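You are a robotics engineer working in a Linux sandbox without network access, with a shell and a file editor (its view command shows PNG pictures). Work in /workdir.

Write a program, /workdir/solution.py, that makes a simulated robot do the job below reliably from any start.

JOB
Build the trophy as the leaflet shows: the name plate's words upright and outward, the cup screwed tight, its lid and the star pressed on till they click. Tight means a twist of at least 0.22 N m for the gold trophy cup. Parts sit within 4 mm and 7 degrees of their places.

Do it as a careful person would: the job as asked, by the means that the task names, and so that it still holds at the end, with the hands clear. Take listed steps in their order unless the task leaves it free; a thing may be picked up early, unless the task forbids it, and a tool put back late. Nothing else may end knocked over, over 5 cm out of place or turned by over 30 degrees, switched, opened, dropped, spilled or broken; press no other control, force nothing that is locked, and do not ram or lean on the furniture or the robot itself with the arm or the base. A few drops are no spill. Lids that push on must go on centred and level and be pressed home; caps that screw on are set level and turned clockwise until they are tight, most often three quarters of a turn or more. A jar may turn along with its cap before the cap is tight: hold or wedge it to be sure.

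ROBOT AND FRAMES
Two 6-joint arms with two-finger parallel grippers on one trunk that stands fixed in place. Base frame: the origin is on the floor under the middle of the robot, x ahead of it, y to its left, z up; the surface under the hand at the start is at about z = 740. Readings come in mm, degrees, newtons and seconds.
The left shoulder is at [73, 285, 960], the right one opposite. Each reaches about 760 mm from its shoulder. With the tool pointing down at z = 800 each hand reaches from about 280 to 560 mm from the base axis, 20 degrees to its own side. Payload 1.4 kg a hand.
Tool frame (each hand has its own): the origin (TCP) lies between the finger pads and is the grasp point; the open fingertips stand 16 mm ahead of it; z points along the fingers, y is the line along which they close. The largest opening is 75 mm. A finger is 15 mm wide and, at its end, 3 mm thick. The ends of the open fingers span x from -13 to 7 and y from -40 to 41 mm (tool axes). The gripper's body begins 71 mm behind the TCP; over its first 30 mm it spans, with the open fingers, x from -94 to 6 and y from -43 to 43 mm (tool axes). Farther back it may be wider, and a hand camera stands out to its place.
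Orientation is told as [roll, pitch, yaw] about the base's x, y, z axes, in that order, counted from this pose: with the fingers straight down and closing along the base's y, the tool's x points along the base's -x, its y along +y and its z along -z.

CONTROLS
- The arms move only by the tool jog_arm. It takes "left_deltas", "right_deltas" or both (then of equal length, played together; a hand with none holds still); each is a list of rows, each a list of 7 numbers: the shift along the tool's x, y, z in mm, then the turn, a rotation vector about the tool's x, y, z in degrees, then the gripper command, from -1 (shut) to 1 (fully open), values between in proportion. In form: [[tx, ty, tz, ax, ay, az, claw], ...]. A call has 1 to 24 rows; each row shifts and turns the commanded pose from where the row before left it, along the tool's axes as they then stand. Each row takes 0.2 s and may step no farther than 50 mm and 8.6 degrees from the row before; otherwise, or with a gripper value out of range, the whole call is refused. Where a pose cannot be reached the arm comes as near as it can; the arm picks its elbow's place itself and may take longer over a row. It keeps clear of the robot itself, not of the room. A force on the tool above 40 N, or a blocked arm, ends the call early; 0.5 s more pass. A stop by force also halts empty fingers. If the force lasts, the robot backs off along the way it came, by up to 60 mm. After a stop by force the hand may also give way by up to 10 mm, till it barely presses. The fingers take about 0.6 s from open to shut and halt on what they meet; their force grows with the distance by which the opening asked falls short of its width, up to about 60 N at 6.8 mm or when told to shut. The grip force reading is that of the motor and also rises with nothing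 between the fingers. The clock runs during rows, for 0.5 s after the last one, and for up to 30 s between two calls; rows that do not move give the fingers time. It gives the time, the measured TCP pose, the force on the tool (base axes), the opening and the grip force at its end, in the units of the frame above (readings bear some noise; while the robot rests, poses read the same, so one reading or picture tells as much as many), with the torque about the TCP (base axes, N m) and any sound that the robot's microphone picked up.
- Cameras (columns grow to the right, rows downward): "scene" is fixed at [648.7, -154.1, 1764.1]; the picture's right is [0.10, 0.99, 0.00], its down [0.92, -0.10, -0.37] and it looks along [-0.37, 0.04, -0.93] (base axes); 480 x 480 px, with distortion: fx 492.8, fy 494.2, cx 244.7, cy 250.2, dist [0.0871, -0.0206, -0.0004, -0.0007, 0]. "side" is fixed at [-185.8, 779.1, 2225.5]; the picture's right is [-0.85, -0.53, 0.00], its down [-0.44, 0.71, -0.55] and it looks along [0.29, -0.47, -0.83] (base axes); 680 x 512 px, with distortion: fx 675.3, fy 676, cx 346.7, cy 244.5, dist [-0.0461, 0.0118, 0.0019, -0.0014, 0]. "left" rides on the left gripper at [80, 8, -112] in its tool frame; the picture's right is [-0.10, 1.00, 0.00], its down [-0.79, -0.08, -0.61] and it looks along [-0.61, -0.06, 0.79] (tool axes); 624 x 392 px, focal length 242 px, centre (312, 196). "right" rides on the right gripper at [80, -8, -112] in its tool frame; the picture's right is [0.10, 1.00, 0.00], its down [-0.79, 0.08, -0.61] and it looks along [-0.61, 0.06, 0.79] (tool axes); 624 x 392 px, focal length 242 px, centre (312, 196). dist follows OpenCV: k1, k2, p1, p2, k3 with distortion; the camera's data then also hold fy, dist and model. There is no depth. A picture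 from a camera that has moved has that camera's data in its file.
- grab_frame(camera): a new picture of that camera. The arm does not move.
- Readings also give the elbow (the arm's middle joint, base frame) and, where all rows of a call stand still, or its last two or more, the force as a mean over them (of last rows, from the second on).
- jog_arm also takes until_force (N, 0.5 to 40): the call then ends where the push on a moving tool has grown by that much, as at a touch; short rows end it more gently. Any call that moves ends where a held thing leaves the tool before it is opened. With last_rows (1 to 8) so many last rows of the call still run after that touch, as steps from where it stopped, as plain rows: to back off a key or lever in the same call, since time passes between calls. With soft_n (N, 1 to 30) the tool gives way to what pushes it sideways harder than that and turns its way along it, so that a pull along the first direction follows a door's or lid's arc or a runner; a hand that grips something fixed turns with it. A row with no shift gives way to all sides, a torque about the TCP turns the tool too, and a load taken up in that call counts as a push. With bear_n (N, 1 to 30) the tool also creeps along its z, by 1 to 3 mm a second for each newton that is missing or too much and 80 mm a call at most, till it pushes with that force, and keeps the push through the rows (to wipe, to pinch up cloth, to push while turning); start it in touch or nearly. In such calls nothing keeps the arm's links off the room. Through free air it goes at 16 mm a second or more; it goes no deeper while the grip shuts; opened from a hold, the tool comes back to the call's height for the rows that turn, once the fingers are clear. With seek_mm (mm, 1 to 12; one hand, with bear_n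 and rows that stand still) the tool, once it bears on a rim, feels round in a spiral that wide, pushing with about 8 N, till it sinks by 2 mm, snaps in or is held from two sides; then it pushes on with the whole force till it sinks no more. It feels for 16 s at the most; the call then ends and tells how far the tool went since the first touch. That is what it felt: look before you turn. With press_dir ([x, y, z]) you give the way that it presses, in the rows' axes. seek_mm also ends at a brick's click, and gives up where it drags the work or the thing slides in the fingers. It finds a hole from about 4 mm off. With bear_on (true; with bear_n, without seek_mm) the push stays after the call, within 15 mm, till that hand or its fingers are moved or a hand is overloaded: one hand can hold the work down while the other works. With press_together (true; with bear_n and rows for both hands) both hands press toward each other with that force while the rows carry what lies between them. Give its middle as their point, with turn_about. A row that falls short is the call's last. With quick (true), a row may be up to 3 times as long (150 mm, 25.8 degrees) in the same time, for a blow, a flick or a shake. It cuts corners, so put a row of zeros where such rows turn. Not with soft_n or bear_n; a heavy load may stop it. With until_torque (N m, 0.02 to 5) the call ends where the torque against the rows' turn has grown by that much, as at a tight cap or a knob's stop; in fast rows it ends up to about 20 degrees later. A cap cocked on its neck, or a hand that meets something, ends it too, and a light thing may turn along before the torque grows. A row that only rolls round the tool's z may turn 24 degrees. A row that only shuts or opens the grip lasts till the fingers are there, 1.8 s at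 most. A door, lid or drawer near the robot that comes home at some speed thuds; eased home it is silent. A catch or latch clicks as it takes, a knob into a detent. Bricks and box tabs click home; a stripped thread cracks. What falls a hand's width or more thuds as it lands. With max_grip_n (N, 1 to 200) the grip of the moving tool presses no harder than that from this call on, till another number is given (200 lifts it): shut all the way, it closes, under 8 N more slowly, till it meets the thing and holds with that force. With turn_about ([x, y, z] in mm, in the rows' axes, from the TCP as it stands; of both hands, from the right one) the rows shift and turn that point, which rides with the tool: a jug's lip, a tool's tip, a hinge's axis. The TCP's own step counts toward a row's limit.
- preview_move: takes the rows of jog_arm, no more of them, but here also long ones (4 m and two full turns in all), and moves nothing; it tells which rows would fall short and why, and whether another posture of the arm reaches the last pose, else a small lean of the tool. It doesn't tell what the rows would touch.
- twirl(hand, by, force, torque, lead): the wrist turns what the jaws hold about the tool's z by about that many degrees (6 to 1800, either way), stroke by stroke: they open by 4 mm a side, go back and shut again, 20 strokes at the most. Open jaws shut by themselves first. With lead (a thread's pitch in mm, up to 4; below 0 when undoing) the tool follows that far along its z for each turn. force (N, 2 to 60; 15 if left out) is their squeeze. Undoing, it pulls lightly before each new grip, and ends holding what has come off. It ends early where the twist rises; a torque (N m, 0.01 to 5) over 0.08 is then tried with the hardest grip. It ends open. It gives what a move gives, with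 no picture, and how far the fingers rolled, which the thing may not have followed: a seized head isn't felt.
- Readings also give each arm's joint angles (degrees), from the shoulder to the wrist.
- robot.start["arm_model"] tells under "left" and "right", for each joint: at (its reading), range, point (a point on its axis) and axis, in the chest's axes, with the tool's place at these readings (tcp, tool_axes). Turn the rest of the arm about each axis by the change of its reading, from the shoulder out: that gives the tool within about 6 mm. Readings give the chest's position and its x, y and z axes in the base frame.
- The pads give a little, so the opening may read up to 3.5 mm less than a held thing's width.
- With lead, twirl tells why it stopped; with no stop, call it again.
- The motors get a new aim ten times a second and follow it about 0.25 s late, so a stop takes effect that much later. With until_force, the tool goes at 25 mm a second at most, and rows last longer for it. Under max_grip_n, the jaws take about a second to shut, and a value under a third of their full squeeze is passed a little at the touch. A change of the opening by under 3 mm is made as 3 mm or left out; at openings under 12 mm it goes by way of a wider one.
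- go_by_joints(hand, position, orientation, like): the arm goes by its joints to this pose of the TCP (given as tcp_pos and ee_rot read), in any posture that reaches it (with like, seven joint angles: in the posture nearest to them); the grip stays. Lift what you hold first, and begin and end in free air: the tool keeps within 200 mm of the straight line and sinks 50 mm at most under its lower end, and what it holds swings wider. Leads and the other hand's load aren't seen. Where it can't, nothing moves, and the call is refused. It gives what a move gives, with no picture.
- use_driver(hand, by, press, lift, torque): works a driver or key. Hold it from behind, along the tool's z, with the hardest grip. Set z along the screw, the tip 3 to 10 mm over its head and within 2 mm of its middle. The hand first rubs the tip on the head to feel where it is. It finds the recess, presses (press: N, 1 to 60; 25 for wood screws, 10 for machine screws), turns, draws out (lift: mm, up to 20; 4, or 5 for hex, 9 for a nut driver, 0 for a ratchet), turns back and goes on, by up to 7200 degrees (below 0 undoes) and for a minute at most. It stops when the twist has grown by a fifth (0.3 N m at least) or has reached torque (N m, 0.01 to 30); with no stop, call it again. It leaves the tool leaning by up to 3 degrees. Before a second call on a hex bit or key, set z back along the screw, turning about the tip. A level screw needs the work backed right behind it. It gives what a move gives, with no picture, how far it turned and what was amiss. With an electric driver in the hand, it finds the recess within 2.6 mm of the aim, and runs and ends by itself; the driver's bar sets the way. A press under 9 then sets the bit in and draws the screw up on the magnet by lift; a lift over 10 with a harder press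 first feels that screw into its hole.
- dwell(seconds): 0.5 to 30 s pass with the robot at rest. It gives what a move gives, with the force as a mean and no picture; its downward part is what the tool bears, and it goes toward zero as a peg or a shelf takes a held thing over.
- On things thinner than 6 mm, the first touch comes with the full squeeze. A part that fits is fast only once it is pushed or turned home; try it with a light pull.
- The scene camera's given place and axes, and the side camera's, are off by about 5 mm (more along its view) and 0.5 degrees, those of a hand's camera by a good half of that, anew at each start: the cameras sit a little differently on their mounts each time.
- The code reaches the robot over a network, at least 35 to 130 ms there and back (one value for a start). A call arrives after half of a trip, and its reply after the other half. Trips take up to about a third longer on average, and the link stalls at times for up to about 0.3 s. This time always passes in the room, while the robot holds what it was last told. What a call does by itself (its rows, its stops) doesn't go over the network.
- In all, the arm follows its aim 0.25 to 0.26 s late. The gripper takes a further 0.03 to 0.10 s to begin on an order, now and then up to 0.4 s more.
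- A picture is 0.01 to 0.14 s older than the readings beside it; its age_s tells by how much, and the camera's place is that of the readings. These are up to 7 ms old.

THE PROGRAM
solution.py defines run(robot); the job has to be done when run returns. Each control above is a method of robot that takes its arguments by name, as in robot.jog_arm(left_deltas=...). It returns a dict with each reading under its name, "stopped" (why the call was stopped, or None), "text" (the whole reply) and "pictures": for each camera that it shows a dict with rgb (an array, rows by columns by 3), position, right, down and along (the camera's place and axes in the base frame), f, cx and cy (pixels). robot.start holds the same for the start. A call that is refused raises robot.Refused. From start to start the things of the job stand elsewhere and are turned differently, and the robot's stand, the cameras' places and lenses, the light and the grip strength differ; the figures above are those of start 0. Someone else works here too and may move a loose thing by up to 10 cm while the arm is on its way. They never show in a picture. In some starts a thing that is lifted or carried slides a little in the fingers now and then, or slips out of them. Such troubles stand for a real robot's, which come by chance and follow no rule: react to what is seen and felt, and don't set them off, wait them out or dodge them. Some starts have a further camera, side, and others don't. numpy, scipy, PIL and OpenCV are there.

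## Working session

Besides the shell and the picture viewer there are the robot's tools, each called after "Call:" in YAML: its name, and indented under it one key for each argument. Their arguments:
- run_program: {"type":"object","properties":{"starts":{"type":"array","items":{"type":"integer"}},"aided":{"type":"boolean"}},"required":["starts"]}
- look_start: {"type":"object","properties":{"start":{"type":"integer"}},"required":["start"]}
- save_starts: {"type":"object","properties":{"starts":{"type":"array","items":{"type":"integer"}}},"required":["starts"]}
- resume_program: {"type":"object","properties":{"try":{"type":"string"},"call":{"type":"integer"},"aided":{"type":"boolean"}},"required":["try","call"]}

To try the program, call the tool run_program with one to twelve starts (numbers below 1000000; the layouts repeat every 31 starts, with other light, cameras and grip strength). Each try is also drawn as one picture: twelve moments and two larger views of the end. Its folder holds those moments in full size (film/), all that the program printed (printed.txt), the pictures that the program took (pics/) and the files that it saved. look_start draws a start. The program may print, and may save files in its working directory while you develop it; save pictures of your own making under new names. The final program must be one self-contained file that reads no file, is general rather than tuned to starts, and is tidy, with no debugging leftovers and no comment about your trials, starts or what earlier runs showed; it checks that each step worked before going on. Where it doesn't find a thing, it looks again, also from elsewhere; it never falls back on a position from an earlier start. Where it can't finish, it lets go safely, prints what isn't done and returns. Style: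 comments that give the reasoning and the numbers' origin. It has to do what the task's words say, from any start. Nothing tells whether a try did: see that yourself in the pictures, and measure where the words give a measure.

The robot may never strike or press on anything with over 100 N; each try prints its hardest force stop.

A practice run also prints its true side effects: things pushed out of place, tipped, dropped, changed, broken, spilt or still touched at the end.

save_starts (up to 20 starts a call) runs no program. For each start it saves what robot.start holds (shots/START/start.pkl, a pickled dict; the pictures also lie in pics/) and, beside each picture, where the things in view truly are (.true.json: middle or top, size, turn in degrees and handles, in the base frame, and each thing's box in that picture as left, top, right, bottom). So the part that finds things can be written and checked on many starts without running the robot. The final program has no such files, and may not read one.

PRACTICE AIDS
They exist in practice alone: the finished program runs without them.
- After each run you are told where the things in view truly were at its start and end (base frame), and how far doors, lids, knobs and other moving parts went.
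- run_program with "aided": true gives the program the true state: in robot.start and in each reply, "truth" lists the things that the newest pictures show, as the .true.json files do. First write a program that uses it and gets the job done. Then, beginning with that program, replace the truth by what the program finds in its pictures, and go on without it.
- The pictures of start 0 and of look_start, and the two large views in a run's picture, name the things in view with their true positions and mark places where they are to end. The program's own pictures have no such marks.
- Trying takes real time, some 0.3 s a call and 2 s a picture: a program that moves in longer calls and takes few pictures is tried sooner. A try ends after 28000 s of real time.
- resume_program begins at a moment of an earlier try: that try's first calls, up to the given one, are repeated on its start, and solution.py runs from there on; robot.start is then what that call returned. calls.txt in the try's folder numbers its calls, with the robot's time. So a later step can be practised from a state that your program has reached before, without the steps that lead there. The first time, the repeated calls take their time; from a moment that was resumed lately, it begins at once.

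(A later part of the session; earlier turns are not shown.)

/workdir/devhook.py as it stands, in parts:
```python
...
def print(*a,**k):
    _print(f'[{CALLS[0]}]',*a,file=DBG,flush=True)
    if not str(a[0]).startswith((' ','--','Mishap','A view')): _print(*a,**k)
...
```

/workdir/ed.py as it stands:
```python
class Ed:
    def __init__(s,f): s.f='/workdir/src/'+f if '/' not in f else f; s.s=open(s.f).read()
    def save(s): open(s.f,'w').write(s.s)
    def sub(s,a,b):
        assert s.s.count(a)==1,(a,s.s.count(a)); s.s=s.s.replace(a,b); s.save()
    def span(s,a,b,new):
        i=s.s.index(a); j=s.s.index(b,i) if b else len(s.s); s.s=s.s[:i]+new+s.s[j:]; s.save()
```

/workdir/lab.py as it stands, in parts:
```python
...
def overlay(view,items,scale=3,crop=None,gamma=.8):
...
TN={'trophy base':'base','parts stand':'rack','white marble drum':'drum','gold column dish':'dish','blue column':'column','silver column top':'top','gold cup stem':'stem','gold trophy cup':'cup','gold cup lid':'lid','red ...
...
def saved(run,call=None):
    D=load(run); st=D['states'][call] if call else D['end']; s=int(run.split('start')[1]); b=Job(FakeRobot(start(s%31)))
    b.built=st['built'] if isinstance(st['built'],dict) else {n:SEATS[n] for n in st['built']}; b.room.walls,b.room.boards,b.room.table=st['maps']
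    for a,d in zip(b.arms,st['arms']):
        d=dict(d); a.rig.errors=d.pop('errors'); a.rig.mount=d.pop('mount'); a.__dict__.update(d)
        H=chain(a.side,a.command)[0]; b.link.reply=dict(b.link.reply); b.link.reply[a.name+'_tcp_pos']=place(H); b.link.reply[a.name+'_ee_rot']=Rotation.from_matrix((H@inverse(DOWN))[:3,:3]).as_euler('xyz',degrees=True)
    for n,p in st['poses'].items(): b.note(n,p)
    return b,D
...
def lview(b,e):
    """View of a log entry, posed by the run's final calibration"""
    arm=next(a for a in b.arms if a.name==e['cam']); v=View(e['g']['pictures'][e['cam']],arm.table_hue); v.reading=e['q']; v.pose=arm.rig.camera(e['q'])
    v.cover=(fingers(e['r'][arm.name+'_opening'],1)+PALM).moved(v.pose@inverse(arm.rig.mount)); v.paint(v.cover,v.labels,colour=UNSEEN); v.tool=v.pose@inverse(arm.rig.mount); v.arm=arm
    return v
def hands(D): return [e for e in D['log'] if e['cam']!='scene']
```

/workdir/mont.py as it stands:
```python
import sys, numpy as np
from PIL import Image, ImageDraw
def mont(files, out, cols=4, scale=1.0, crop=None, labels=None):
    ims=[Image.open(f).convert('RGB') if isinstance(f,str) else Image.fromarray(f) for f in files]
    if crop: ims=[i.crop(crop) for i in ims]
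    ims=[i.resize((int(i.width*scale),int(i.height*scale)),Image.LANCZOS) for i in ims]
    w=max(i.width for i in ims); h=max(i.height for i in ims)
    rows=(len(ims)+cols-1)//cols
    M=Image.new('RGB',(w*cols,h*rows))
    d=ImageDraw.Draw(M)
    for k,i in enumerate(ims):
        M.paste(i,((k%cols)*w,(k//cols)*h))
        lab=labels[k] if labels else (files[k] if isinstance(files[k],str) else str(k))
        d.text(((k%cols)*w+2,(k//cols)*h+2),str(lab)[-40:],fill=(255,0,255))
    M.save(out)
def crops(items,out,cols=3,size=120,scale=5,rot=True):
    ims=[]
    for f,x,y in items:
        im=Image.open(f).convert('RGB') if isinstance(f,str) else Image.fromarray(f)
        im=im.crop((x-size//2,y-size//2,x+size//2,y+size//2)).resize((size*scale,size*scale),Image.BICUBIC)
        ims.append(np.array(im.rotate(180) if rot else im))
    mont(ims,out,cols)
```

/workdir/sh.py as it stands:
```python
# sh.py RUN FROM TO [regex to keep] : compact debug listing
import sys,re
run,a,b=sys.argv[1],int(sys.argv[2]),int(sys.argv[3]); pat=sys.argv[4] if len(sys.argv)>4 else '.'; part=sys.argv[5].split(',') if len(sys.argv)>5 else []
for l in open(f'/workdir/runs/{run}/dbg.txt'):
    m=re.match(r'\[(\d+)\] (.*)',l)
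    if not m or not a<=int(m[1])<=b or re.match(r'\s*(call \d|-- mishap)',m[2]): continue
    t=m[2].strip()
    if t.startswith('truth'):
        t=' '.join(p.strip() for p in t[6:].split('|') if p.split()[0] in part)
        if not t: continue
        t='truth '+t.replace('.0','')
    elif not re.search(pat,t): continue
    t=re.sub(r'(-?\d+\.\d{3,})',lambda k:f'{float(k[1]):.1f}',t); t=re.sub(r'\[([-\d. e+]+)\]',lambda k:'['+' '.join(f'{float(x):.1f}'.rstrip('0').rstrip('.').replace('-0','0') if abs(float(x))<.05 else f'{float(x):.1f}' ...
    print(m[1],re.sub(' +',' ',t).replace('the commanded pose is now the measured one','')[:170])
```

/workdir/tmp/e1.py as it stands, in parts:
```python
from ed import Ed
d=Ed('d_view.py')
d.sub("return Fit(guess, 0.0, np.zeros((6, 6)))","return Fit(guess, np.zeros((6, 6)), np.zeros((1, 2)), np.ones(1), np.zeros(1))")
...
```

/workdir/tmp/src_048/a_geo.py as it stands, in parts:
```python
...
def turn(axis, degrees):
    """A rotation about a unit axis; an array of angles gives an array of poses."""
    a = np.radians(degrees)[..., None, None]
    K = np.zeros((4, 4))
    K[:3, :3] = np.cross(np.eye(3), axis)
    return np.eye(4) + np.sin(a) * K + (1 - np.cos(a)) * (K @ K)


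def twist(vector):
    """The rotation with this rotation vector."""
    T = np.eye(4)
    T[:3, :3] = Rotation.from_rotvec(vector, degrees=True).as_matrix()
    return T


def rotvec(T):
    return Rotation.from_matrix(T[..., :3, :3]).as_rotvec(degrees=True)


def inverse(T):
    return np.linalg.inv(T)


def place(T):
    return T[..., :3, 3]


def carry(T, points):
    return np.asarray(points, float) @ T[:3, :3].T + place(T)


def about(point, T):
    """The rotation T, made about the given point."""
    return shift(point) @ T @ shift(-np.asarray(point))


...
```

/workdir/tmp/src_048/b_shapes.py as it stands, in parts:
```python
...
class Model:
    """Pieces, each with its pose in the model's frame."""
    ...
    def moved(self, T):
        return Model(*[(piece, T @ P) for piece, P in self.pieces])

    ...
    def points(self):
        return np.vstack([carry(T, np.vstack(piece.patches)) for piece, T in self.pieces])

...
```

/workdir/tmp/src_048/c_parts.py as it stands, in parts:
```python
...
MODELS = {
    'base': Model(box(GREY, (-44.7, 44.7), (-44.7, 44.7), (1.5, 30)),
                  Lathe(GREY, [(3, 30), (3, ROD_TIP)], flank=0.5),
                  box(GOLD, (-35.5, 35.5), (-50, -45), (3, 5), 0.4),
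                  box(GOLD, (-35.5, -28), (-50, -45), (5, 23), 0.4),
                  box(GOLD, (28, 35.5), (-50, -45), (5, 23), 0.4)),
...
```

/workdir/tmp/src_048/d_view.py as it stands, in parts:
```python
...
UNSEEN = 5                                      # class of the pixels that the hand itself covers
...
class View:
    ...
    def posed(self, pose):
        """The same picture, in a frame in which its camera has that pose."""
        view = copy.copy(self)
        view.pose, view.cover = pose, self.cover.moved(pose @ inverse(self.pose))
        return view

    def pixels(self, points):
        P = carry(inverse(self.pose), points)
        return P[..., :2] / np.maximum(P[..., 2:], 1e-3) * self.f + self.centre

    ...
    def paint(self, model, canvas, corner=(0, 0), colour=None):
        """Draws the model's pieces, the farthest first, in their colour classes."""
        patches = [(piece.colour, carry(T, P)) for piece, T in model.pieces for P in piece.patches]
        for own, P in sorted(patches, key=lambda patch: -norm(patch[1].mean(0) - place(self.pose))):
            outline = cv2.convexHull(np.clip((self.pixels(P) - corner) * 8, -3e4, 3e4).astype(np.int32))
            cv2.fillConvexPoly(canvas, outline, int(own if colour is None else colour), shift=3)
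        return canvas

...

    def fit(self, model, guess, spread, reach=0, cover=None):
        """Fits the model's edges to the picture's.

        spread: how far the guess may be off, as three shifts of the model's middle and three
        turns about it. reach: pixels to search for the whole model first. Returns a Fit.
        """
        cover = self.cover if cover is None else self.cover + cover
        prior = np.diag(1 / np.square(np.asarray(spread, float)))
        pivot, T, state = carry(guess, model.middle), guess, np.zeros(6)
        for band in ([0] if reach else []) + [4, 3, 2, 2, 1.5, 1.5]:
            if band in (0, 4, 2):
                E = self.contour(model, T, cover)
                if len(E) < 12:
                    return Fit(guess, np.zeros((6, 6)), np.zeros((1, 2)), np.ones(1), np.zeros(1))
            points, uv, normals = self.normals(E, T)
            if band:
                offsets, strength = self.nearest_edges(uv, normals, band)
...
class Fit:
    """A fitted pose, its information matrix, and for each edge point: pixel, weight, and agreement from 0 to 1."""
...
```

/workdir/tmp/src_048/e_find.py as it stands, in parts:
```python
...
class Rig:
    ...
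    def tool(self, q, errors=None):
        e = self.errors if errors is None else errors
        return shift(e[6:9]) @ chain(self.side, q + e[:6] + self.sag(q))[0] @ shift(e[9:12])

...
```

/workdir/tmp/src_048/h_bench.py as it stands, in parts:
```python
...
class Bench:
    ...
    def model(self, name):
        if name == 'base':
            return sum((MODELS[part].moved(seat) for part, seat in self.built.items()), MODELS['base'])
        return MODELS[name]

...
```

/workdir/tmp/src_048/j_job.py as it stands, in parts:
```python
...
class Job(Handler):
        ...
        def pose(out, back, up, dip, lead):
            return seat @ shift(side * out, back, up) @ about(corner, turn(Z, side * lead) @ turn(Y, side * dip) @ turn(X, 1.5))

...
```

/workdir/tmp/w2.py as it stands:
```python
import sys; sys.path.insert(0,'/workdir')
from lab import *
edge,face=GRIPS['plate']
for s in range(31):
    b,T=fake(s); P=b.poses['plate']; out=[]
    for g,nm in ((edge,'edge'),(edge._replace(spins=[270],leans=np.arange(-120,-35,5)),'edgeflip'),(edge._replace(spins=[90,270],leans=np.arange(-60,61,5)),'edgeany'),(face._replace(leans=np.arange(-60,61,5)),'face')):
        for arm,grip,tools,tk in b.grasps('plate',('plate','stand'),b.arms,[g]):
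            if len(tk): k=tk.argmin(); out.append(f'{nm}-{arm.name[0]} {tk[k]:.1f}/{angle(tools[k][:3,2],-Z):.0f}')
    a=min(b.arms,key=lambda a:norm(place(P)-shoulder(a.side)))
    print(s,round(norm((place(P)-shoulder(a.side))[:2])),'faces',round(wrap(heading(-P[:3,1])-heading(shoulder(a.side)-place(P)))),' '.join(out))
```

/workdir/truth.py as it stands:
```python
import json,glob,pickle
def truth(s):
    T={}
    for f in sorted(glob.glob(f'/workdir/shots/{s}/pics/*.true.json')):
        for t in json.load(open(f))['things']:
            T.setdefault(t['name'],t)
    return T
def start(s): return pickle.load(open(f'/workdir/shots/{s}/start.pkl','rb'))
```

```bash
cd /workdir && sed -i "s/b,T=fake(s); P=b.poses\['plate'\]; out=\[\]/b,T=fake(s); out=[]; b.room.walls=b.room.boards=np.full(Room.CELLS,999.)\n    if 'plate' not in b.poses: print(s,'-'); continue\n    P=b.poses['plate']/; s/(edge._replace(spins=\[270\],leans=np.arange(-120,-35,5)),'edgeflip'),//" tmp/w2.py && python tmp/w2.py
```

```text
0 455 faces 22 edge-l 0.4/40 edge-r 1.5/40 edgeany-l 0.1/0 edgeany-r 1.0/30 face-l 0.6/5 face-r 0.8/30
1 508 faces -3 edge-l 0.0/40 edge-r 8.3/50 edgeany-l 0.0/10 edgeany-r 6.9/40 face-l 1.1/0 face-r 0.1/25
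2 482 faces 0 edge-l 0.0/40 edge-r 8.1/55 edgeany-l 0.0/5 edgeany-r 8.1/55 face-l 1.1/5 face-r 0.2/25
3 -
4 419 faces 22 edge-l 0.4/40 edge-r 1.4/40 edgeany-l 0.1/5 edgeany-r 1.4/40 face-l 0.6/5 face-r 1.2/40
5 561 faces -8 edge-l 1.2/40 edgeany-l 0.0/20
6 550 faces -3 edge-l 3.8/50 edge-r 0.0/40 edgeany-l 3.8/50 edgeany-r 0.0/20 face-l 0.5/35
7 -
8 600 faces 49 edge-l 1.5/40 edge-r 0.1/40 edgeany-l 1.5/40 edgeany-r 0.1/30 face-l 0.9/35
9 665 faces 42 edge-l 2.4/60 edge-r 0.1/50 edgeany-l 2.4/60 edgeany-r 0.1/50
10 587 faces 9 edge-l 0.1/40 edgeany-l 0.0/30
11 410 faces 21 edge-l 0.4/40 edgeany-l 0.1/5 face-l 0.6/5
12 533 faces 30 edge-l 0.7/40 edge-r 0.9/60 edgeany-l 0.2/15 edgeany-r 0.9/60 face-l 0.9/20
13 -
14 446 faces 36 edge-l 1.0/40 edge-r 0.8/40 edgeany-l 0.2/5 edgeany-r 0.5/30 face-l 0.4/5 face-r 1.9/40
15 570 faces 13 edge-l 0.1/40 edge-r 1.5/40 edgeany-l 0.1/25 edgeany-r 1.3/35 face-r 0.7/30
16 361 faces 60 edge-l 2.3/40 edge-r 0.1/40 edgeany-l 0.4/5 edgeany-r 0.1/35 face-l 0.1/5
17 628 faces 24 edge-l 1.6/40 edgeany-l 1.6/40
18 500 faces 4 edge-l 2.0/40 edgeany-l 0.0/10 face-l 1.0/5
19 523 faces -10 edge-l 0.1/40 edgeany-l 0.0/15 face-l 1.4/10 face-r 3.2/60
20 386 faces 18 edge-l 0.3/40 edge-r 2.1/45 edgeany-l 0.0/5 edgeany-r 2.1/45 face-l 0.7/5 face-r 0.7/35
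21 602 faces 13 edge-l 0.1/40 edgeany-l 0.1/30
22 644 faces -100 face-r 0.1/40
23 465 faces 10 edge-l 0.1/40 edgeany-l 0.0/0 face-l 0.8/5 face-r 2.1/60
24 524 faces 12 edge-l 0.1/40 edgeany-l 0.0/15 face-l 1.4/20
25 561 faces 18 edge-l 0.2/40 edgeany-l 0.1/20
26 602 faces 18 edge-l 0.2/40 edgeany-l 0.2/30
27 585 faces 41 edge-l 1.1/40 edge-r 0.2/50 edgeany-l 0.8/30 edgeany-r 0.2/50 face-l 1.2/35
28 362 faces -4 edge-l 0.0/40 edgeany-l 0.0/5 face-l 0.9/5 face-r 1.3/60
29 -
30 -
```

```bash
cd /workdir && python sh.py 048_start7 80 172 'hold|before|leant|corner|both|home|shut|seated|Mishap|move' plate,base | cut -c1-150; grep -h "hold plate" runs/04[678]_*/dbg.txt | awk '{print $4}' | sort | uniq -c | awk '{printf "%s:%s ",$2,$1}'; echo; grep -h -E "^\[[0-9]+\] +(before|leant|corner|both|home)" runs/04[68]_start{2,3,4,5,8,9,10,11,12,13,14,15}/dbg.txt 2>/dev/null | awk '{$1="";print}' | sed 's/\] \[.*//; s/\[//' | awk '{printf "%s %.1f %.1f %.1f%s", substr($1,1,2),$2,$3,$4, ($1=="home"?"\n":" | ")}'
```

```text
86 shut plate 61.0 [0.9 0 -1.8] [-0.1 0 -0.2]
88 hold plate 0.92 0.87 [0.7 -0.1 -1.2] [0 0 0] 61.0
92 hold plate 0.81 0.84 [-0.2 0 -0.1] [0 0 0.1] 61.0
95 hold plate 0.84 0.85 [0 0 0] [0 0 0] 61.0
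99 before [-1.7 -5.4 19.1]
100 leant [-0.7 -5 15] [-0.6 2.8 1.4]
101 corner [0 -4.5 13.4] [0.2 -0.7 -1.3]
102 both [-3.7 1 15.5] [-1.9 3 3.8]
104 hold plate 0.81 0.83 [2.2 0 -3.8] [-0.1 0.1 0.2] 61.1
108 hold plate 0.83 0.85 [-0.3 0.2 0.4] [-0.1 0 0.1] 61.1
112 before [-0.8 -4.4 21.4]
113 leant [-0.9 1.5 18.7] [-0.2 0.6 -0.5]
114 corner [-0.1 1.9 17.2] [-3 4.9 4.6]
115 both [0.1 5.7 16.5] [-0.6 5.8 8.1]
117 hold plate 0.78 0.82 [-0.3 0.2 0.2] [0 -0.1 0.1] 61.1
121 hold plate 0.77 0.81 [0.3 0.1 -0.4] [0 0 0.1] 61.1
123 before [-2.7 -3.6 21]
124 leant [-4 1.9 19.3] [-0.8 0.4 0.3]
125 corner [-3.7 5 17] [2 -1 -0.4]
126 both [-6.5 6.4 13.8] [-2.2 0.7 3]
128 hold plate 0.72 0.78 [-1.8 0.8 2.4] [0 -0.1 0] 61.0
132 hold plate 0.72 0.78 [-0.1 0.1 0.3] [0 0 0] 61.0
136 before [-1.2 -3.8 22.4]
137 leant [-0.5 1.9 21] [-0.1 1.2 -0.4]
138 corner [7.7 2.8 13.5] [-1.1 1 0.3]
139 both [10.3 2.1 6] [0.1 0.7 0.3]
140 home [13.4 2.8 1.2] [0 1.9 1.7]
143 seated plate 0.32 0.26 53 0.49 [0.3 -0.3 -0.2]
143 Mishap: the plate is not seen on its seat.
144 truth base [239, -116, 824] y-180 t0 plate [253, -55, 753] y-173 t49
155 seated plate 0.59 0.59 0 0.51 [0.5 0.9 -9.7]
157 seated plate 0.0 0.0 1 0.0 [0 0 0]
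159 seated plate 0.0 0.0 1 0.0 [0 0 0]
161 seated plate 0.0 0.0 1 0.0 [0 0 0]
163 seated plate 0.0 0.0 1 0.0 [0 0 0]
165 seated plate 0.0 0.0 1 0.0 [0 0 0]
168 seated plate 0.71 0.71 0 0.59 [0.1 -0.5 -10.4]
170 seated plate 0.78 0.78 0 0.66 [-0.1 -0.4 -7.8]
172 seated plate 0.55 0.8 20 0.54 [-0.7 -0.8 2.3]
172 move drum left 5.2 [480 -40 740] -15.0 15.0
0.57:1 0.6:1 0.61:1 0.67:1 0.68:3 0.71:1 0.72:3 0.73:2 0.74:2 0.75:2 0.76:4 0.77:3 0.78:6 0.79:4 0.8:4 0.81:4 0.82:1 0.83:5 0.84:5 0.85:1 0.89:1 0.92:1 0.93:1 0.98:1 
be -2.4 -4.6 21.8 | le -2.8 2.1 21.6 | co -0.5 2.7 14.7 | bo -1.6 3.4 11.1 | ho -1.9 3.4 0.6
be -2.2 -4.2 22.3 | le -2.3 -0.5 19.7 | co 0.2 -0.5 13.5 | bo -0.6 -0.9 7.5 | ho -1.3 -0.4 0.5
be -1.7 -5.0 20.8 | le -1.5 0.0 19.6 | co 0.3 0.2 14.3 | bo -0.3 -1.0 6.5 | ho -0.1 -0.3 1.1
be -2.6 -4.6 20.2 | le -3.7 1.1 19.9 | co 0.6 0.5 12.3 | bo -0.4 1.0 8.6 | ho -1.1 0.9 1.6
be -2.6 -4.9 22.3 | le -2.1 -0.3 20.2 | co 0.8 -0.1 14.1 | bo 0.3 -0.9 6.3 | ho 0.3 -0.3 1.1
be -2.3 -4.9 20.8 | le -2.4 0.3 19.1 | co 0.6 0.3 12.5 | bo -0.4 -0.2 7.7 | ho -1.2 0.7 0.5
be -2.4 -4.3 20.3 | le -3.5 0.7 20.5 | co 0.6 1.1 13.8 | bo -0.4 0.1 8.3 | ho -0.8 0.7 1.7
be -2.4 -4.4 20.8 | le -1.7 -0.7 19.8 | co 0.6 -1.1 13.4 | bo 0.5 -1.1 7.8 | ho 0.8 -0.8 1.3
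be -2.7 -3.8 21.8 | le -2.1 -1.8 18.6 | co 0.0 -1.6 14.7 | bo -0.6 -2.1 7.6 | ho -1.3 -2.4 2.5
be -2.4 -4.9 21.9 | le -2.5 0.5 19.8 | co 0.6 0.7 12.9 | bo -0.5 0.3 7.4 | ho -0.9 0.3 0.9
be -2.5 -5.1 22.7 | le -2.5 -1.2 18.9 | co 1.2 -1.8 12.9 | bo 0.4 -1.4 7.9 | ho 1.0 -1.3 0.8
be -2.4 -3.1 21.9 | le -3.4 0.7 20.1 | co 0.4 0.9 14.9 | bo -0.7 0.8 9.0 | ho -1.2 1.1 2.5
```

```bash
cd /workdir && python - <<'E'
from ed import Ed
e=Ed('d_view.py')
e.sub('''    def fit(self, model, guess, spread, reach=0, cover=None):
        """Fits the model's edges to the picture's.

        spread: how far the guess may be off, as three shifts of the model's middle and three
        turns about it. reach: pixels to search for the whole model first. Returns a Fit.
        """''','''    def fit(self, model, guess, spread, reach=0, cover=None, pivot=None):
        """Fits the model's edges to the picture's.

        spread: how far the guess may be off, as three shifts of the pivot (the model's middle, unless
        given) and three turns about it. reach: pixels to search for the whole model first. Returns a Fit.
        """''')
e.sub("pivot, T, state = carry(guess, model.middle), guess, np.zeros(6)","pivot, T, state = carry(guess, model.middle if pivot is None else pivot), guess, np.zeros(6)")
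E
cat > tmp/w3.py <<'E'
import sys; sys.path.insert(0,'/workdir')
from lab import *
for run in sys.argv[1:]:
    b,D=saved(run); out=[]
    for e in hands(D):
        if e['held']!='plate' or e['r'][e['cam']+'_opening']<30: continue
        v=lview(b,e); own=v.posed(v.arm.rig.mount); m=MODELS['plate']; pads=33*Z
        f0=own.fit(m,e['hold'],(2,1.5,1.5,.2,.4,.2),8)
        fs=[own.fit(m,about(carry(e['hold'],pads),turn(Y,d))@e['hold'],(1.5,1.5,1.5,.2,6,.2),8,None,pads) for d in (0,10,-10,20,-20,30,-30)]
        f=max(fs,key=lambda f:f.support)
        out.append(f"{f0.support:.2f}>{fs[0].support:.2f}/{rotvec(fs[0].pose@inverse(e['hold']))[1]:.1f}>{f.support:.2f}/{rotvec(f.pose@inverse(e['hold']))[1]:.0f}")
    print(run,' '.join(out))
E
python tmp/w3.py 048_start{7,8,9,10,11,12,13,14,15} 046_start{2,3,4,5}
```

```text
048_start7 0.92>0.92/0.6>0.92/-0 0.81>0.82/-1.7>0.83/-3 0.84>0.85/-1.4>0.85/-1 0.81>0.85/9.2>0.90/13 0.83>0.83/0.3>0.88/13 0.78>0.78/-1.8>0.91/19 0.77>0.78/1.1>0.91/19 0.72>0.73/-4.5>0.82/25 0.72>0.71/-1.2>0.84/25
048_start8 0.78>0.78/-1.5>0.81/12 0.76>0.87/-3.2>0.87/-3 0.81>0.86/-1.9>0.86/-2
048_start9 0.93>0.93/-1.2>0.93/-0 0.79>0.80/-3.3>0.81/-4 0.84>0.84/-0.6>0.84/-2
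048_start10 0.79>0.79/-1.6>0.79/-2 0.77>0.87/-3.2>0.87/-3 0.82>0.86/-2.2>0.86/-2
048_start11 0.74>0.76/-2.1>0.77/-2 0.78>0.89/-2.9>0.89/-3 0.83>0.83/1.0>0.84/1
048_start12 0.71>0.70/-2.1>0.70/-2 0.75>0.76/1.3>0.76/1 0.76>0.76/1.2>0.77/2
048_start13 0.76>0.80/-1.9>0.80/-2 0.81>0.90/-2.8>0.90/-3 0.83>0.89/-2.6>0.89/-3
048_start14 0.72>0.75/-1.6>0.76/-2 0.79>0.89/-3.1>0.89/-3 0.83>0.83/0.3>0.83/1
048_start15 0.78>0.79/-0.8>0.79/-1 0.79>0.89/-3.1>0.89/-3 0.80>0.88/-2.8>0.88/-3
046_start2 
046_start3 0.89>0.90/-2.5>0.91/-3 0.84>0.84/-0.3>0.84/1 0.84>0.86/-2.8>0.86/-4
046_start4 0.74>0.74/-0.8>0.74/-1 0.80>0.80/-0.1>0.80/1 0.80>0.83/-1.5>0.83/-2
046_start5 0.78>0.81/-1.6>0.81/-2 0.83>0.88/-3.3>0.88/-3 0.84>0.88/-2.5>0.88/-2
```

```bash
cd /workdir && grep -h "seated" runs/048_*/dbg.txt | sed 's/\[ */ /2; s/\]$//' | awk '$4>0.3{printf "%s %s/%s/%s/%s/%.1f\n",$3,$4,$5,$6,$7,$10}' | sort -s -k1,1 | awk '{if($1!=p)printf "\n%s: ",$1; p=$1; printf "%s ",$2}'; echo; python sh.py 048_start8 486 640 'tap|heading|bring|hold lid|Mishap|sight base' base,lid | awk 'NR<=16 || /Mishap|truth/' | cut -c1-140
```

```text
column: 0.82/0.87/80/0.69/1.6 0.76/0.79/65/0.66/0.2 0.78/0.85/66/0.67/0.7 0.82/0.88/69/0.68/1.3 0.82/0.87/66/0.68/0.3 0.63/0.72/61/0.59/-0.4 0.8/0.85/96/0.75/0.3 0.77/0.81/61/0.66/-0.6 0.79/0.83/85/0.73/-0.2 
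cup: 0.9/0.92/204/0.91/0.8 0.87/0.9/198/0.89/1.8 0.88/0.92/196/0.9/1.6 0.9/0.93/204/0.92/2.0 0.87/0.9/206/0.89/1.4 0.84/0.89/201/0.87/2.9 0.88/0.91/204/0.89/5.4 0.9/0.92/246/0.88/5.4 0.64/0.56/14/0.69/-0.1 0.86/0.89/204/0.89/1.0 0.91/0.93/204/0.92/-0.1 
dish: 0.83/0.83/72/0.83/2.9 0.83/0.85/72/0.83/2.3 0.83/0.84/76/0.83/2.2 0.85/0.87/68/0.85/1.5 0.83/0.81/71/0.83/2.4 0.83/0.8/77/0.83/3.2 0.63/0.73/80/0.71/-2.8 0.83/0.79/70/0.83/3.3 0.83/0.79/72/0.83/3.1 0.83/0.9/68/0.84/1.0 
drum: 0.95/0.95/90/0.83/1.4 0.92/0.92/87/0.83/1.0 0.87/0.87/93/0.81/1.2 0.94/0.94/88/0.82/1.8 0.95/0.95/90/0.83/1.5 0.95/0.94/91/0.83/1.7 0.84/0.84/90/0.78/4.1 0.91/0.9/89/0.81/2.3 0.93/0.93/89/0.82/2.5 0.96/0.96/90/0.83/1.8 
lid: 0.87/0.87/59/0.85/-0.2 0.88/0.89/62/0.85/0.7 0.89/0.88/41/0.88/0.2 0.88/0.86/64/0.85/-0.1 0.86/0.83/70/0.84/0.0 0.92/0.9/72/0.91/1.1 0.86/0.83/58/0.86/0.1 0.84/0.84/38/0.87/-0.7 
plate: 0.89/0.93/55/0.76/0.2 0.87/0.87/58/0.76/0.4 0.73/0.69/56/0.34/0.6 0.9/0.94/57/0.79/-0.2 0.75/0.71/58/0.66/0.6 0.85/0.88/55/0.73/0.8 0.76/0.76/0/0.63/2.6 0.32/0.26/53/0.49/-0.2 0.59/0.59/0/0.51/-9.7 0.71/0.71/0/0.59/-10.4 0.78/0.78/0/0.66/-7.8 0.55/0.8/20/0.54/2.3 0.85/0.86/56/0.69/0.4 0.82/0.84/51/0.75/1.3 
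star: 0.33/0.32/50/0.0/0.4 0.39/0.27/8/0.35/-0.2 0.74/0.73/89/0.6/-0.2 0.32/0.08/74/0.26/-5.1 0.73/0.75/86/0.66/-0.4 
stem: 0.85/0.87/82/0.84/0.3 0.74/0.76/80/0.78/0.8 0.81/0.79/80/0.81/-0.1 0.87/0.87/84/0.85/-0.1 0.78/0.79/84/0.8/0.2 0.69/0.73/79/0.75/0.5 0.9/0.92/86/0.85/2.6 0.74/0.72/82/0.78/0.3 0.86/0.88/84/0.85/0.9 
top: 0.9/0.91/48/0.86/2.1 0.87/0.84/50/0.84/1.7 0.9/0.92/50/0.85/1.4 0.91/0.91/55/0.87/2.4 0.86/0.85/49/0.84/1.7 0.64/0.62/48/0.74/2.7 0.89/0.89/46/0.86/5.0 0.85/0.9/22/0.83/4.1 0.84/0.86/58/0.85/2.6 0.93/0.93/55/0.88/1.7 
487 sight base 0.56 0.67 [-2.1 -4.2 -0.1] [0 0 -7.3]
490 sight base 0.64 0.68 [-4.1 1.3 1.1] [0.1 0.3 -4.2]
490 heading -161.5
491 truth base [305, -162, 824] y-162 t0
494 sight base 0.79 0.72 [1 -3.1 3.4] [0.1 0.3 0.2]
505 sight base 0.3 0.44 [6.8 -3.8 0.1] [0 0 1.1]
505 sight base 0.3 0.44 [6.8 -3.8 0.1] [0 0 1.1]
508 sight base 0.62 0.65 [0.3 0.6 1.3] [0.1 0.2 6.1]
508 Mishap: the base is not where it was.
508 fit_lid>face_arm>read_heading
509 truth base [310, -164, 824] y121 t0 lid [614, -383, 755] y-8 t0
520 sight base 0.65 0.65 [2.4 0 2.5] [0.2 0 5.8]
522 sight base 0.43 0.51 [1.1 -0.2 0] [0 0 1.8]
525 sight base 0.7 0.69 [-3.2 1.5 1.6] [0.1 0.3 -0.4]
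525 heading 122.5
526 truth base [310, -164, 824] y121 t0
635 Mishap: the lid does not go in.
636 truth base [310, -164, 824] y121 t0 lid [300, -159, 973] y42 t8
```

```bash
cd /workdir && python sh.py 048_start8 526 700 'tap|bring|hold lid|Mishap|sight|shut|move|deeper' base,lid | awk 'NR<=22 || /Mishap|truth|bring|move|shut/ || (NR>40 && NR<56)' | cut -c1-130
```

```text
526 truth base [310, -164, 824] y121 t0
526 bring lid right 5.9 15 275
530 sight lid 0.94 0.94 [1.1 -0.3 0.3] [0.1 0 0]
537 shut lid 14.2 [2.6 -1.4 5.5] [-1 0.7 3]
539 hold lid 0.94 0.94 [1.3 0.2 0.1] [0 -0.4 0] 14.2
542 hold lid 0.87 0.87 [0 0 0.1] [0 -0.2 0] 14.2
542 sight base 0.72 0.68 [1.9 0.7 0.4] [0 -0.3 -0.1]
547 hold lid 0.89 0.87 [-0.1 0 0.1] [0 -0.1 0] 14.2
547 sight base 0.73 0.66 [0.2 0.1 0.5] [-0.1 -0.1 -0.3]
551 tap [-2 -4.6] [-1.8 -4.9 4.2] [-1.6 -4.2 1.6] [0.3 1 3.8]
555 tap [0.2 0] [0.5 0 5.4] [0.9 -0.2 0.9] [-0.6 -0.2 3.7]
559 tap [-1 0.1] [-0.8 -0.1 5.7] [-0.5 -1.6 0.9] [-0.6 -1 3]
561 tap [-0.8 1.3] [-1 1.1 6.1] [-0.1 0.6 0.9] [-1.8 0.4 5.5]
564 tap [0.8 1.8] [0.7 1.5 6] [0.8 1.2 0.5] [-3.3 -1.8 2.9]
568 tap [1 -0.9] [0.4 -0.9 5.4] [0.7 -0.9 0] [-0.9 -1 3.6]
571 tap [-1.9 0.4] [-1.7 0.3 5.2] [-1.9 0.1 0.3] [-2.3 -0.7 4.3]
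575 tap [2.4 0.4] [2.6 -0.3 4.9] [3.9 0.8 1.4] [-1.8 -0.9 2.6]
579 tap [1.5 -1.3] [1.8 -1.4 5.4] [1.3 -2.1 0.5] [-1.7 -0.2 4.6]
582 tap [-1 2.6] [-1 2.4 5.5] [-1.5 1.9 0.9] [-0.6 -0.3 3.9]
585 tap [2 1.5] [1.8 1.1 5.2] [2.3 0.6 0.9] [-2.2 -0.4 3.3]
587 tap [-1.9 -1.2] [-2.3 -1 5.9] [-1.9 -1.8 0.5] [-0.8 -0.5 4.1]
591 tap [0.7 3.3] [0.4 3.4 5.4] [0.2 3.6 1.1] [-2.9 -0.2 4.5]
635 Mishap: the lid does not go in.
636 truth base [310, -164, 824] y121 t0 lid [300, -159, 973] y42 t8
644 sight stand 0.94 0.76 [-0.5 -1.3 0.2] [0 0 0.3]
646 sight star 0.78 0.66 [-1.2 0.6 -0.1] [0 0 -1]
650 hold lid 0.72 0.8 [-3.2 0.1 -2.6] [0 -1.1 0] 14.2
650 sight base 0.7 0.74 [0 0.8 0.2] [0 0 -0.4]
653 hold lid 0.8 0.84 [-1.5 0.1 0.7] [0 -6.6 0] 14.2
653 sight base 0.69 0.69 [-1.8 -0.6 1.9] [0 0.4 0.6]
654 truth base [310, -164, 824] y121 t0
654 move lid right 1.7 [440 -380 740] 180.0 24.1
656 hold lid 0.92 0.94 [-0.2 0 -0.1] [-0.1 -1.8 0] 14.2
662 sight lid 0.93 0.94 [2.1 -0.3 2.3] [0 0 0]
662 bring lid right 0.4 15 274
665 sight lid 0.85 0.89 [1 0.1 1.4] [0 0 0]
670 shut lid 14.6 [-0.3 0.6 0.1] [-0.1 0.1 0.3]
672 hold lid 0.82 0.88 [0.5 0 0.3] [0.1 0.1 0] 14.6
675 hold lid 0.88 0.86 [0 0 0.3] [0 0 0] 14.6
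```

```bash
cd /workdir && cat tmp/crop.py | head -30; python sh.py 048_start9 180 250 'tap|bring|hold|Mishap|sight|shut|move|deeper' base,dish | cut -c1-120 | head -24
```

```text
exec(open('/workdir/lab.py').read())
# crop.py RUN HALF SCALE CALL... : crops round the fingertips (or @name), noted poses overlaid after a fresh fit
run=sys.argv[1]; half,scale=int(sys.argv[2]),int(sys.argv[3]); calls=[int(c) for c in sys.argv[4:] if c[0]!='@']; focus=[c[1:] for c in sys.argv[4:] if c[0]=='@']
b,D=saved(run); ims=[]; H=hands(D)
for k,e in enumerate(H):
    if e['call'] in calls:
        v=lview(b,e); b.built=e['built']; nx=H[min(k+1,len(H)-1)]
        items=[(b.model(n),T) for n,T in e['poses'].items()]
        if e['held']: items.append((b.model(e['held']),v.tool@e['hold']))
        uv=v.pixels(carry(e['poses'][focus[0]],[0,0,15.]) if focus else carry(v.tool,[0,0,25.]))
        ims.append(overlay(v,items,scale,(uv[0],uv[1],half)))
n=max(1500//(2*half*scale),1); ims+=[0*ims[0]]*(-len(ims)%n if len(ims)>n else 0)
from PIL import Image
Image.fromarray(np.vstack([np.hstack(ims[i:i+n]) for i in range(0,len(ims),n)])).save('/workdir/tmp/o.png')
182 shut dish 51.9 [0.2 0.3 1.3] [0.4 0.1 -0.9]
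184 hold dish 0.85 0.87 [0.2 0 -0.6] [-0.1 0.5 0.1] 51.9
187 hold dish 0.84 0.88 [0.1 0 -0.1] [-0.1 0.1 0] 51.9
187 sight base 0.7 0.81 [-1.2 -0.1 -1.2] [0 0.1 -0.6]
192 hold dish 0.85 0.88 [0 0 0] [-0.1 0 0] 51.9
192 sight base 0.73 0.69 [0.9 -0.1 -0.8] [0 0.1 0.1]
195 tap [1.4 4.8] [1.3 4.7 3.7] [4.5 5.2 1.9] [0.1 -0.2 0.6]
199 tap [-1.8 0.5] [-1.3 0.8 7.5] [-0.2 0 1.4] [-1.3 0.8 2.3]
203 tap [-2.7 0.7] [-2.2 0.5 6.2] [0 0.9 1.4] [-1.3 0.4 1.3]
207 tap [-3.6 0.3] [-3.9 0.2 6] [-1.5 0.1 1.7] [-0.4 1.2 2.1]
211 tap [-3.7 1.8] [-3.4 1.7 6.1] [-1.6 1.2 1.8] [-1.3 -0.1 4.4]
215 tap [-3.6 -1] [-2.8 -1.1 5.3] [-2.4 -1 1.9] [-0.1 -0.3 0.5]
219 tap [-2.8 2.6] [-2.5 2.7 6.1] [-0.4 2.3 1.6] [-1.3 0.5 1.6]
222 tap [-2.5 -1.3] [-2.2 -1.4 6.1] [-0.6 -1.7 1.6] [0 0.5 -0.5]
226 tap [-5.6 1.3] [-5.2 1.2 5.3] [-4.4 1.1 1.7] [-0.3 0.5 0.5]
229 tap [-4.6 2.5] [-4.8 2.3 6.6] [-3.3 2.3 1.5] [-1 -0.3 3.7]
233 tap [-5.3 -0.3] [-4.7 -0.3 4.8] [-2.9 -1 1.4] [0.6 0.8 3.9]
236 tap [-1 -0.4] [-1.7 -0.2 6.2] [0.1 -0.8 1.6] [-0.8 -0.3 0.2]
240 tap [-0.6 1.9] [-1 1.5 7.2] [0.9 1.3 -3] [-0.2 -0.6 0.7]
241 deeper [0.7 1.3 -6.7] [0.1 -1.1 0.4]
250 sight base 0.79 0.67 [0.5 -0.1 -1.1] [-0.1 0.2 0.5]
250 move column left 1.0 [380 0 740] -30.0 15.0
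```

```bash
cd /workdir && python tmp/crop.py 048_start8 90 4 542 547 && python sh.py 048_start8 591 700 'tap|hold lid|sight base|deeper' | cut -c1-120 | tail -14
```

```text
653 hold lid 0.8 0.84 [-1.5 0.1 0.7] [0 -6.6 0] 14.2
653 sight base 0.69 0.69 [-1.8 -0.6 1.9] [0 0.4 0.6]
656 hold lid 0.92 0.94 [-0.2 0 -0.1] [-0.1 -1.8 0] 14.2
672 hold lid 0.82 0.88 [0.5 0 0.3] [0.1 0.1 0] 14.6
675 hold lid 0.88 0.86 [0 0 0.3] [0 0 0] 14.6
675 sight base 0.76 0.71 [2 -0.5 2.3] [0.2 0.1 -0.7]
679 hold lid 0.9 0.86 [0 0 0] [0.1 0 0] 14.6
679 sight base 0.74 0.7 [0.3 0.4 1.6] [0.1 0.2 0.1]
682 tap [-2.7 4.2] [-3.2 4.1 4.1] [-3.2 4.1 -0.3] [0.9 0.2 3.2]
686 tap [0.5 0.2] [-0.3 -0.2 2.7] [0.3 0.2 -5.1] [0.6 0.2 2.9]
687 deeper [0.3 0.5 -5.1] [-0.5 0 2.5]
695 sight base 0.71 0.66 [-0.7 0.5 1.8] [0.1 0.2 -0.1]
697 sight base 0.67 0.74 [-0.1 -0.8 0.2] [0 0 0]
700 sight base 0.65 0.68 [-1.9 0.1 1.7] [0 0.3 0.8]
```

View /workdir/tmp/o.png

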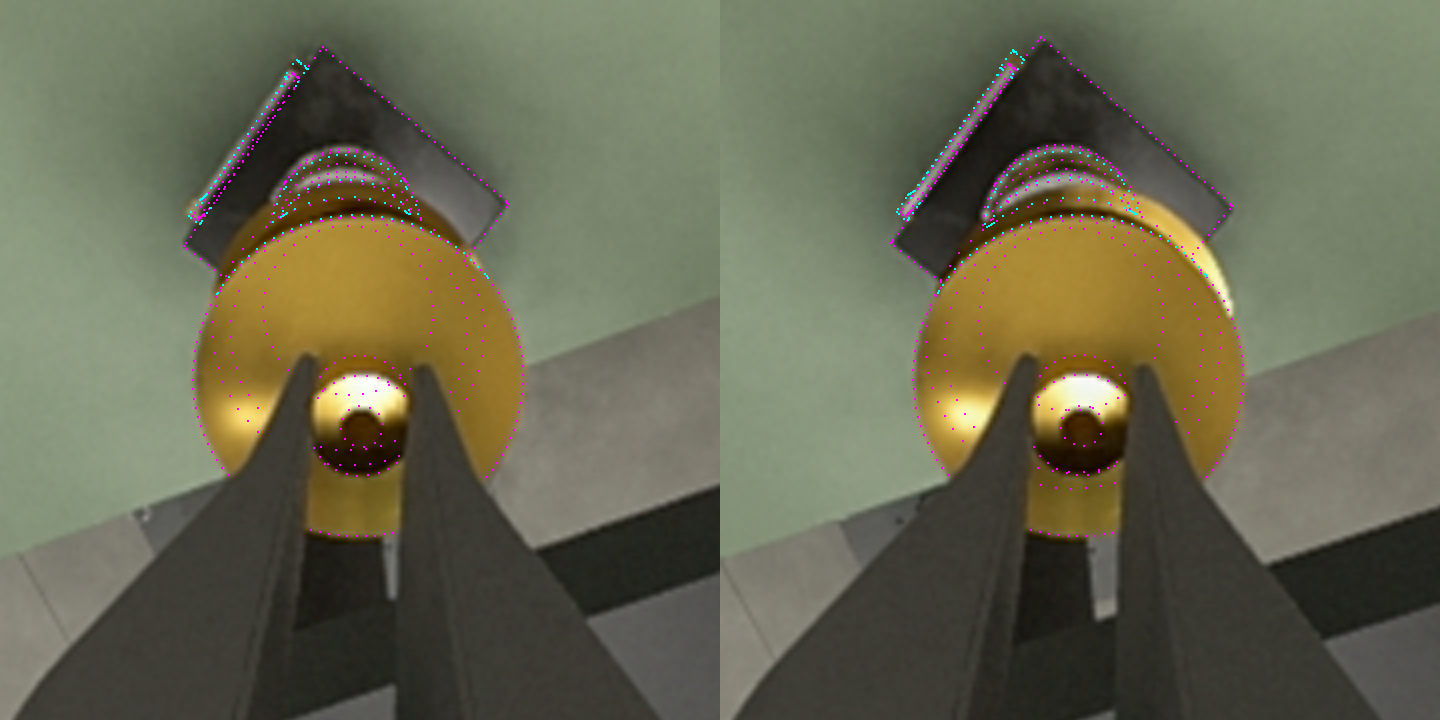

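```bash
cd /workdir && cat > tmp/w4.py <<'E'
import sys; sys.path.insert(0,'/workdir')
from lab import *
run=sys.argv[1]; b,D=saved(run)
for e in hands(D):
    if e['call'] in map(int,sys.argv[2:]):
        v=lview(b,e); b.built=e['built']
        if e['held']:
            held=b.model(e['held']).moved(v.tool@e['hold']); v.cover+=held; v.paint(held,v.labels,colour=UNSEEN)
        m=b.model('base'); G=e['poses']['base']; top=[0,0,m.points[:,2].max()]
        f0=v.fit(m,G,(10,10,1.5,.15,.15,8),12)
        fs=[v.fit(m,about(place(f0.pose),twist([a,c,0]))@f0.pose,(10,10,1.5,1,1,8)) for a in (-3,-1.5,0,1.5,3) for c in (-3,-1.5,0,1.5,3)]
        f=max(fs,key=lambda f:f.weights@f.agreement)
        print(e['call'],e['q'].round(),'%.2f %.0f > %.2f %.0f'%(f0.support,f0.weights@f0.agreement,f.support,f.weights@f.agreement),rotvec(f.pose@inverse(f0.pose))[:2],'top',carry(f.pose,top)-carry(f0.pose,top),'base',place(f0.pose), e['r'][e['cam']+'_contact_force'])
print([a.rig.errors[:9] for a in b.arms])
E
python tmp/w4.py 048_start8 487 490 494 520 525 542 547 650 653 675 679 695
```

```text
487 [ 72.   3.  99.  75.  90. -18.] 0.56 96 > 0.85 210 [-1.51  0.45] top [ 0.69  5.49 -0.04] base [ 300.48 -163.41  739.9 ] [0.2, 1.4, 0.2]
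490 [-12.   3.  99.  75.  91.  24.] 0.64 160 > 0.68 171 [-0.26  0.33] top [ 0.74  0.81 -1.02] base [ 296.4  -162.1   741.05] [1.4, 0.0, 0.4]
494 [ 35.   7.  94.  76.  90. -31.] 0.79 519 > 0.81 533 [-0.01  0.02] top [ 0.02 -0.05  0.13] base [ 297.44 -165.18  743.39] [0.5, -0.1, 0.9]
520 [30.  6. 92. 72. 91.  3.] 0.65 411 > 0.69 439 [-0.03  0.2 ] top [ 0.   -0.01  0.11] base [ 300.19 -164.54  742.5 ] [0.6, -0.1, 0.8]
525 [-13.   3.  99.  75.  91.  24.] 0.70 185 > 0.72 192 [-0.12  0.29] top [ 0.67  0.51 -0.63] base [ 298.08 -163.31  741.55] [1.1, -1.1, -0.1]
542 [  48.   -9.  107.   76.  107. -104.] 0.72 251 > 0.69 326 [-0.77 -4.09] top [-13.52   2.72  -0.64] base [ 299.93 -162.6   740.42] [1.1, 1.0, 1.0]
547 [  48.   -9.  111.   72.  107. -105.] 0.73 265 > 0.69 343 [-0.22 -3.58] top [-11.7    0.68  -0.17] base [ 300.14 -162.51  740.5 ] [-0.5, -0.1, -1.0]
650 [ 71.   4.  99.  75.  91. -19.] 0.70 70 > 0.65 86 [-4.14 -4.01] top [-12.25  13.61  -0.67] base [ 299.38 -163.96  740.19] [0.3, -0.2, 0.3]
653 [-13.   4.  99.  75.  90.  24.] 0.69 214 > 0.71 220 [-0.24  0.33] top [ 0.77  0.86 -1.06] base [ 297.63 -164.53  741.9 ] [0.4, 0.0, 0.1]
675 [30. -4. 99. 68. 90.  0.] 0.76 334 > 0.76 335 [ 0.07 -0.02] top [-0.24 -0.26  0.63] base [ 299.62 -165.    742.31] [0.9, 0.5, 0.4]
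679 [ 29.  -4. 102.  65.  90.  -0.] 0.74 338 > 0.75 338 [0.04 0.01] top [-0.06 -0.14  0.27] base [ 299.87 -164.61  741.66] [-0.8, -0.1, 0.3]
695 [29. -6. 99. 69. 90.  1.] 0.59 301 > 0.63 326 [-0.03  0.28] top [ 0.15 -0.26  2.55] base [ 299.   -164.18  742.76] [0.5, 0.2, -0.6]
[array([-0.09, -0.36, -0.35,  4.36,  1.86,  0.34,  3.79, -1.91, -1.08]), array([ 0.39, -0.46, -0.13,  2.11, -0.49, -2.51,  3.19,  0.07,  1.44])]
```

```bash
cd /workdir && cat > tmp/w5.py <<'E'
import sys; sys.path.insert(0,'/workdir')
from lab import *
from PIL import Image
run=sys.argv[1]; b,D=saved(run); ims=[]
for e in hands(D):
    if e['call'] in map(int,sys.argv[2:]):
        v=lview(b,e); b.built=e['built']
        G=e['poses']['base']; f0=v.fit(b.model('base'),G,(10,10,1.5,.15,.15,8),12,b.model(e['held']).moved(v.tool@e['hold']))
        uv=v.pixels(carry(v.tool,[0,0,35.])); print(e['built']['cup'][2,3], place(v.tool@e['hold'])-place(f0.pose))
        v.cover=Model()
        ims.append(overlay(v,[(MODELS['cup'],f0.pose@e['built']['cup'])],4,(uv[0],uv[1],60)))
Image.fromarray(np.hstack(ims)).save('tmp/o.png')
E
python tmp/w5.py 048_start8 542 547 679
```

```text
160.0 [ -2.08  -2.18 244.57]
160.0 [ -1.48  -0.2  227.49]
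160.0 [  0.09  -1.06 228.23]
```

View /workdir/tmp/o.png

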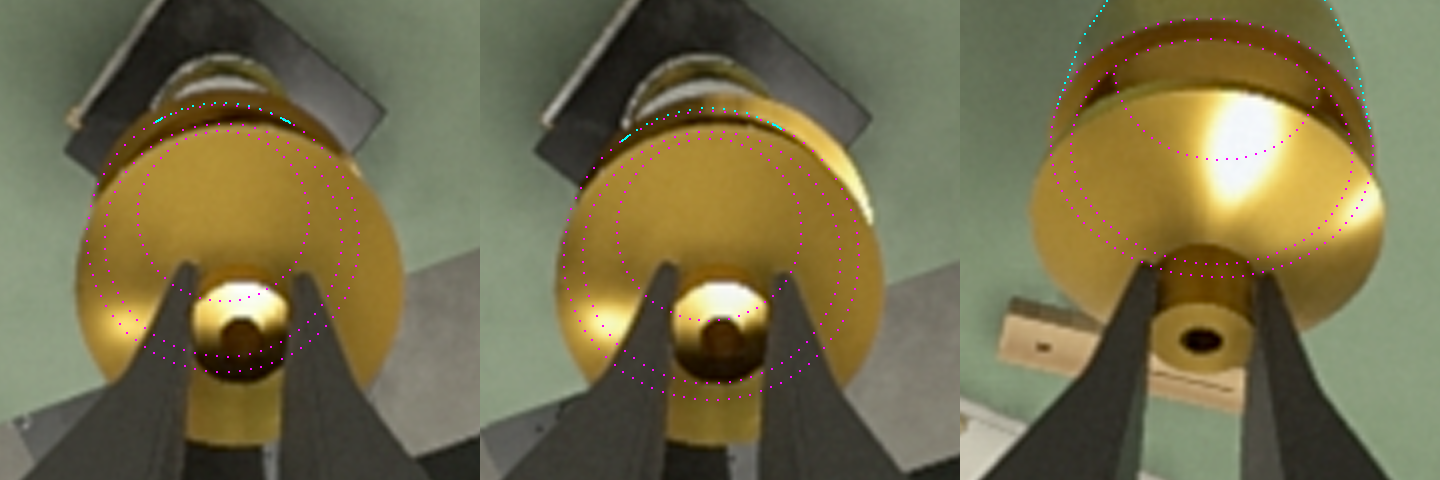

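```bash
cd /workdir && python - <<'E'
from lab import *
b,D=saved('048_start8')
for e in hands(D):
    if e['call'] in (530,539,542,547,675,679):
        v=lview(b,e); T={TN[t['name']]:t for t in e['g']['truth'] if t['name'] in TN}
        print(e['call'],[(n,T[n]['centre'],T[n].get('tilt')) for n in ('base','cup','lid') if n in T], 'est lid',carry(v.tool@e['hold'],[0,0,15]) if e['held'] else None, e['q'].round(1), e['r']['right_joint angles'])
E
```

```text
530 [('base', [310.0, -164.0, 824.0], 0), ('cup', [308.0, -166.0, 928.0], 0), ('lid', [614.0, -383.0, 755.0], 0)] est lid None [   1.2   68.1   41.6   63.6  105.4 -101.3] [1.4, 68.1, 0.0, 41.4, 63.7, 105.4, -101.3]
539 [('base', [310.0, -164.0, 824.0], 0), ('cup', [308.0, -166.0, 928.0], 0), ('lid', [615.0, -383.0, 770.0], 1)] est lid [ 610.88 -378.14  771.24] [   0.2   70.2   40.2   63.2  105.9 -105.6] [0.1, 70.3, 0.0, 40.0, 63.4, 106.1, -105.6]
542 [('base', [310.0, -164.0, 824.0], 0), ('cup', [308.0, -166.0, 928.0], 0), ('lid', [304.0, -166.0, 997.0], 1)] est lid [ 297.82 -164.81  999.99] [  48.3   -9.1  107.4   75.7  106.6 -104.4] [48.5, -9.1, 0.0, 107.3, 75.7, 106.7, -104.3]
547 [('base', [310.0, -164.0, 824.0], 0), ('cup', [308.0, -166.0, 928.0], 0), ('lid', [304.0, -163.0, 980.0], 2)] est lid [ 298.81 -162.58  983.  ] [  48.5   -8.5  110.7   72.3  106.6 -105.4] [48.5, -8.6, 0.0, 110.8, 72.3, 106.7, -105.5]
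675 [('base', [310.0, -164.0, 824.0], 0), ('cup', [308.0, -166.0, 928.0], 0), ('lid', [305.0, -164.0, 996.0], 1)] est lid [ 298.1  -163.4   998.45] [29.9 -4.5 99.3 67.6 90.   0.2] [30.0, -4.5, 0.0, 99.4, 67.6, 89.9, 0.2]
679 [('base', [310.0, -164.0, 824.0], 0), ('cup', [308.0, -166.0, 928.0], 0), ('lid', [307.0, -166.0, 983.0], 1)] est lid [ 300.01 -165.56  984.88] [ 29.3  -4.  101.8  65.4  90.   -0.2] [29.2, -4.0, 0.0, 101.8, 65.3, 90.0, -0.3]
```

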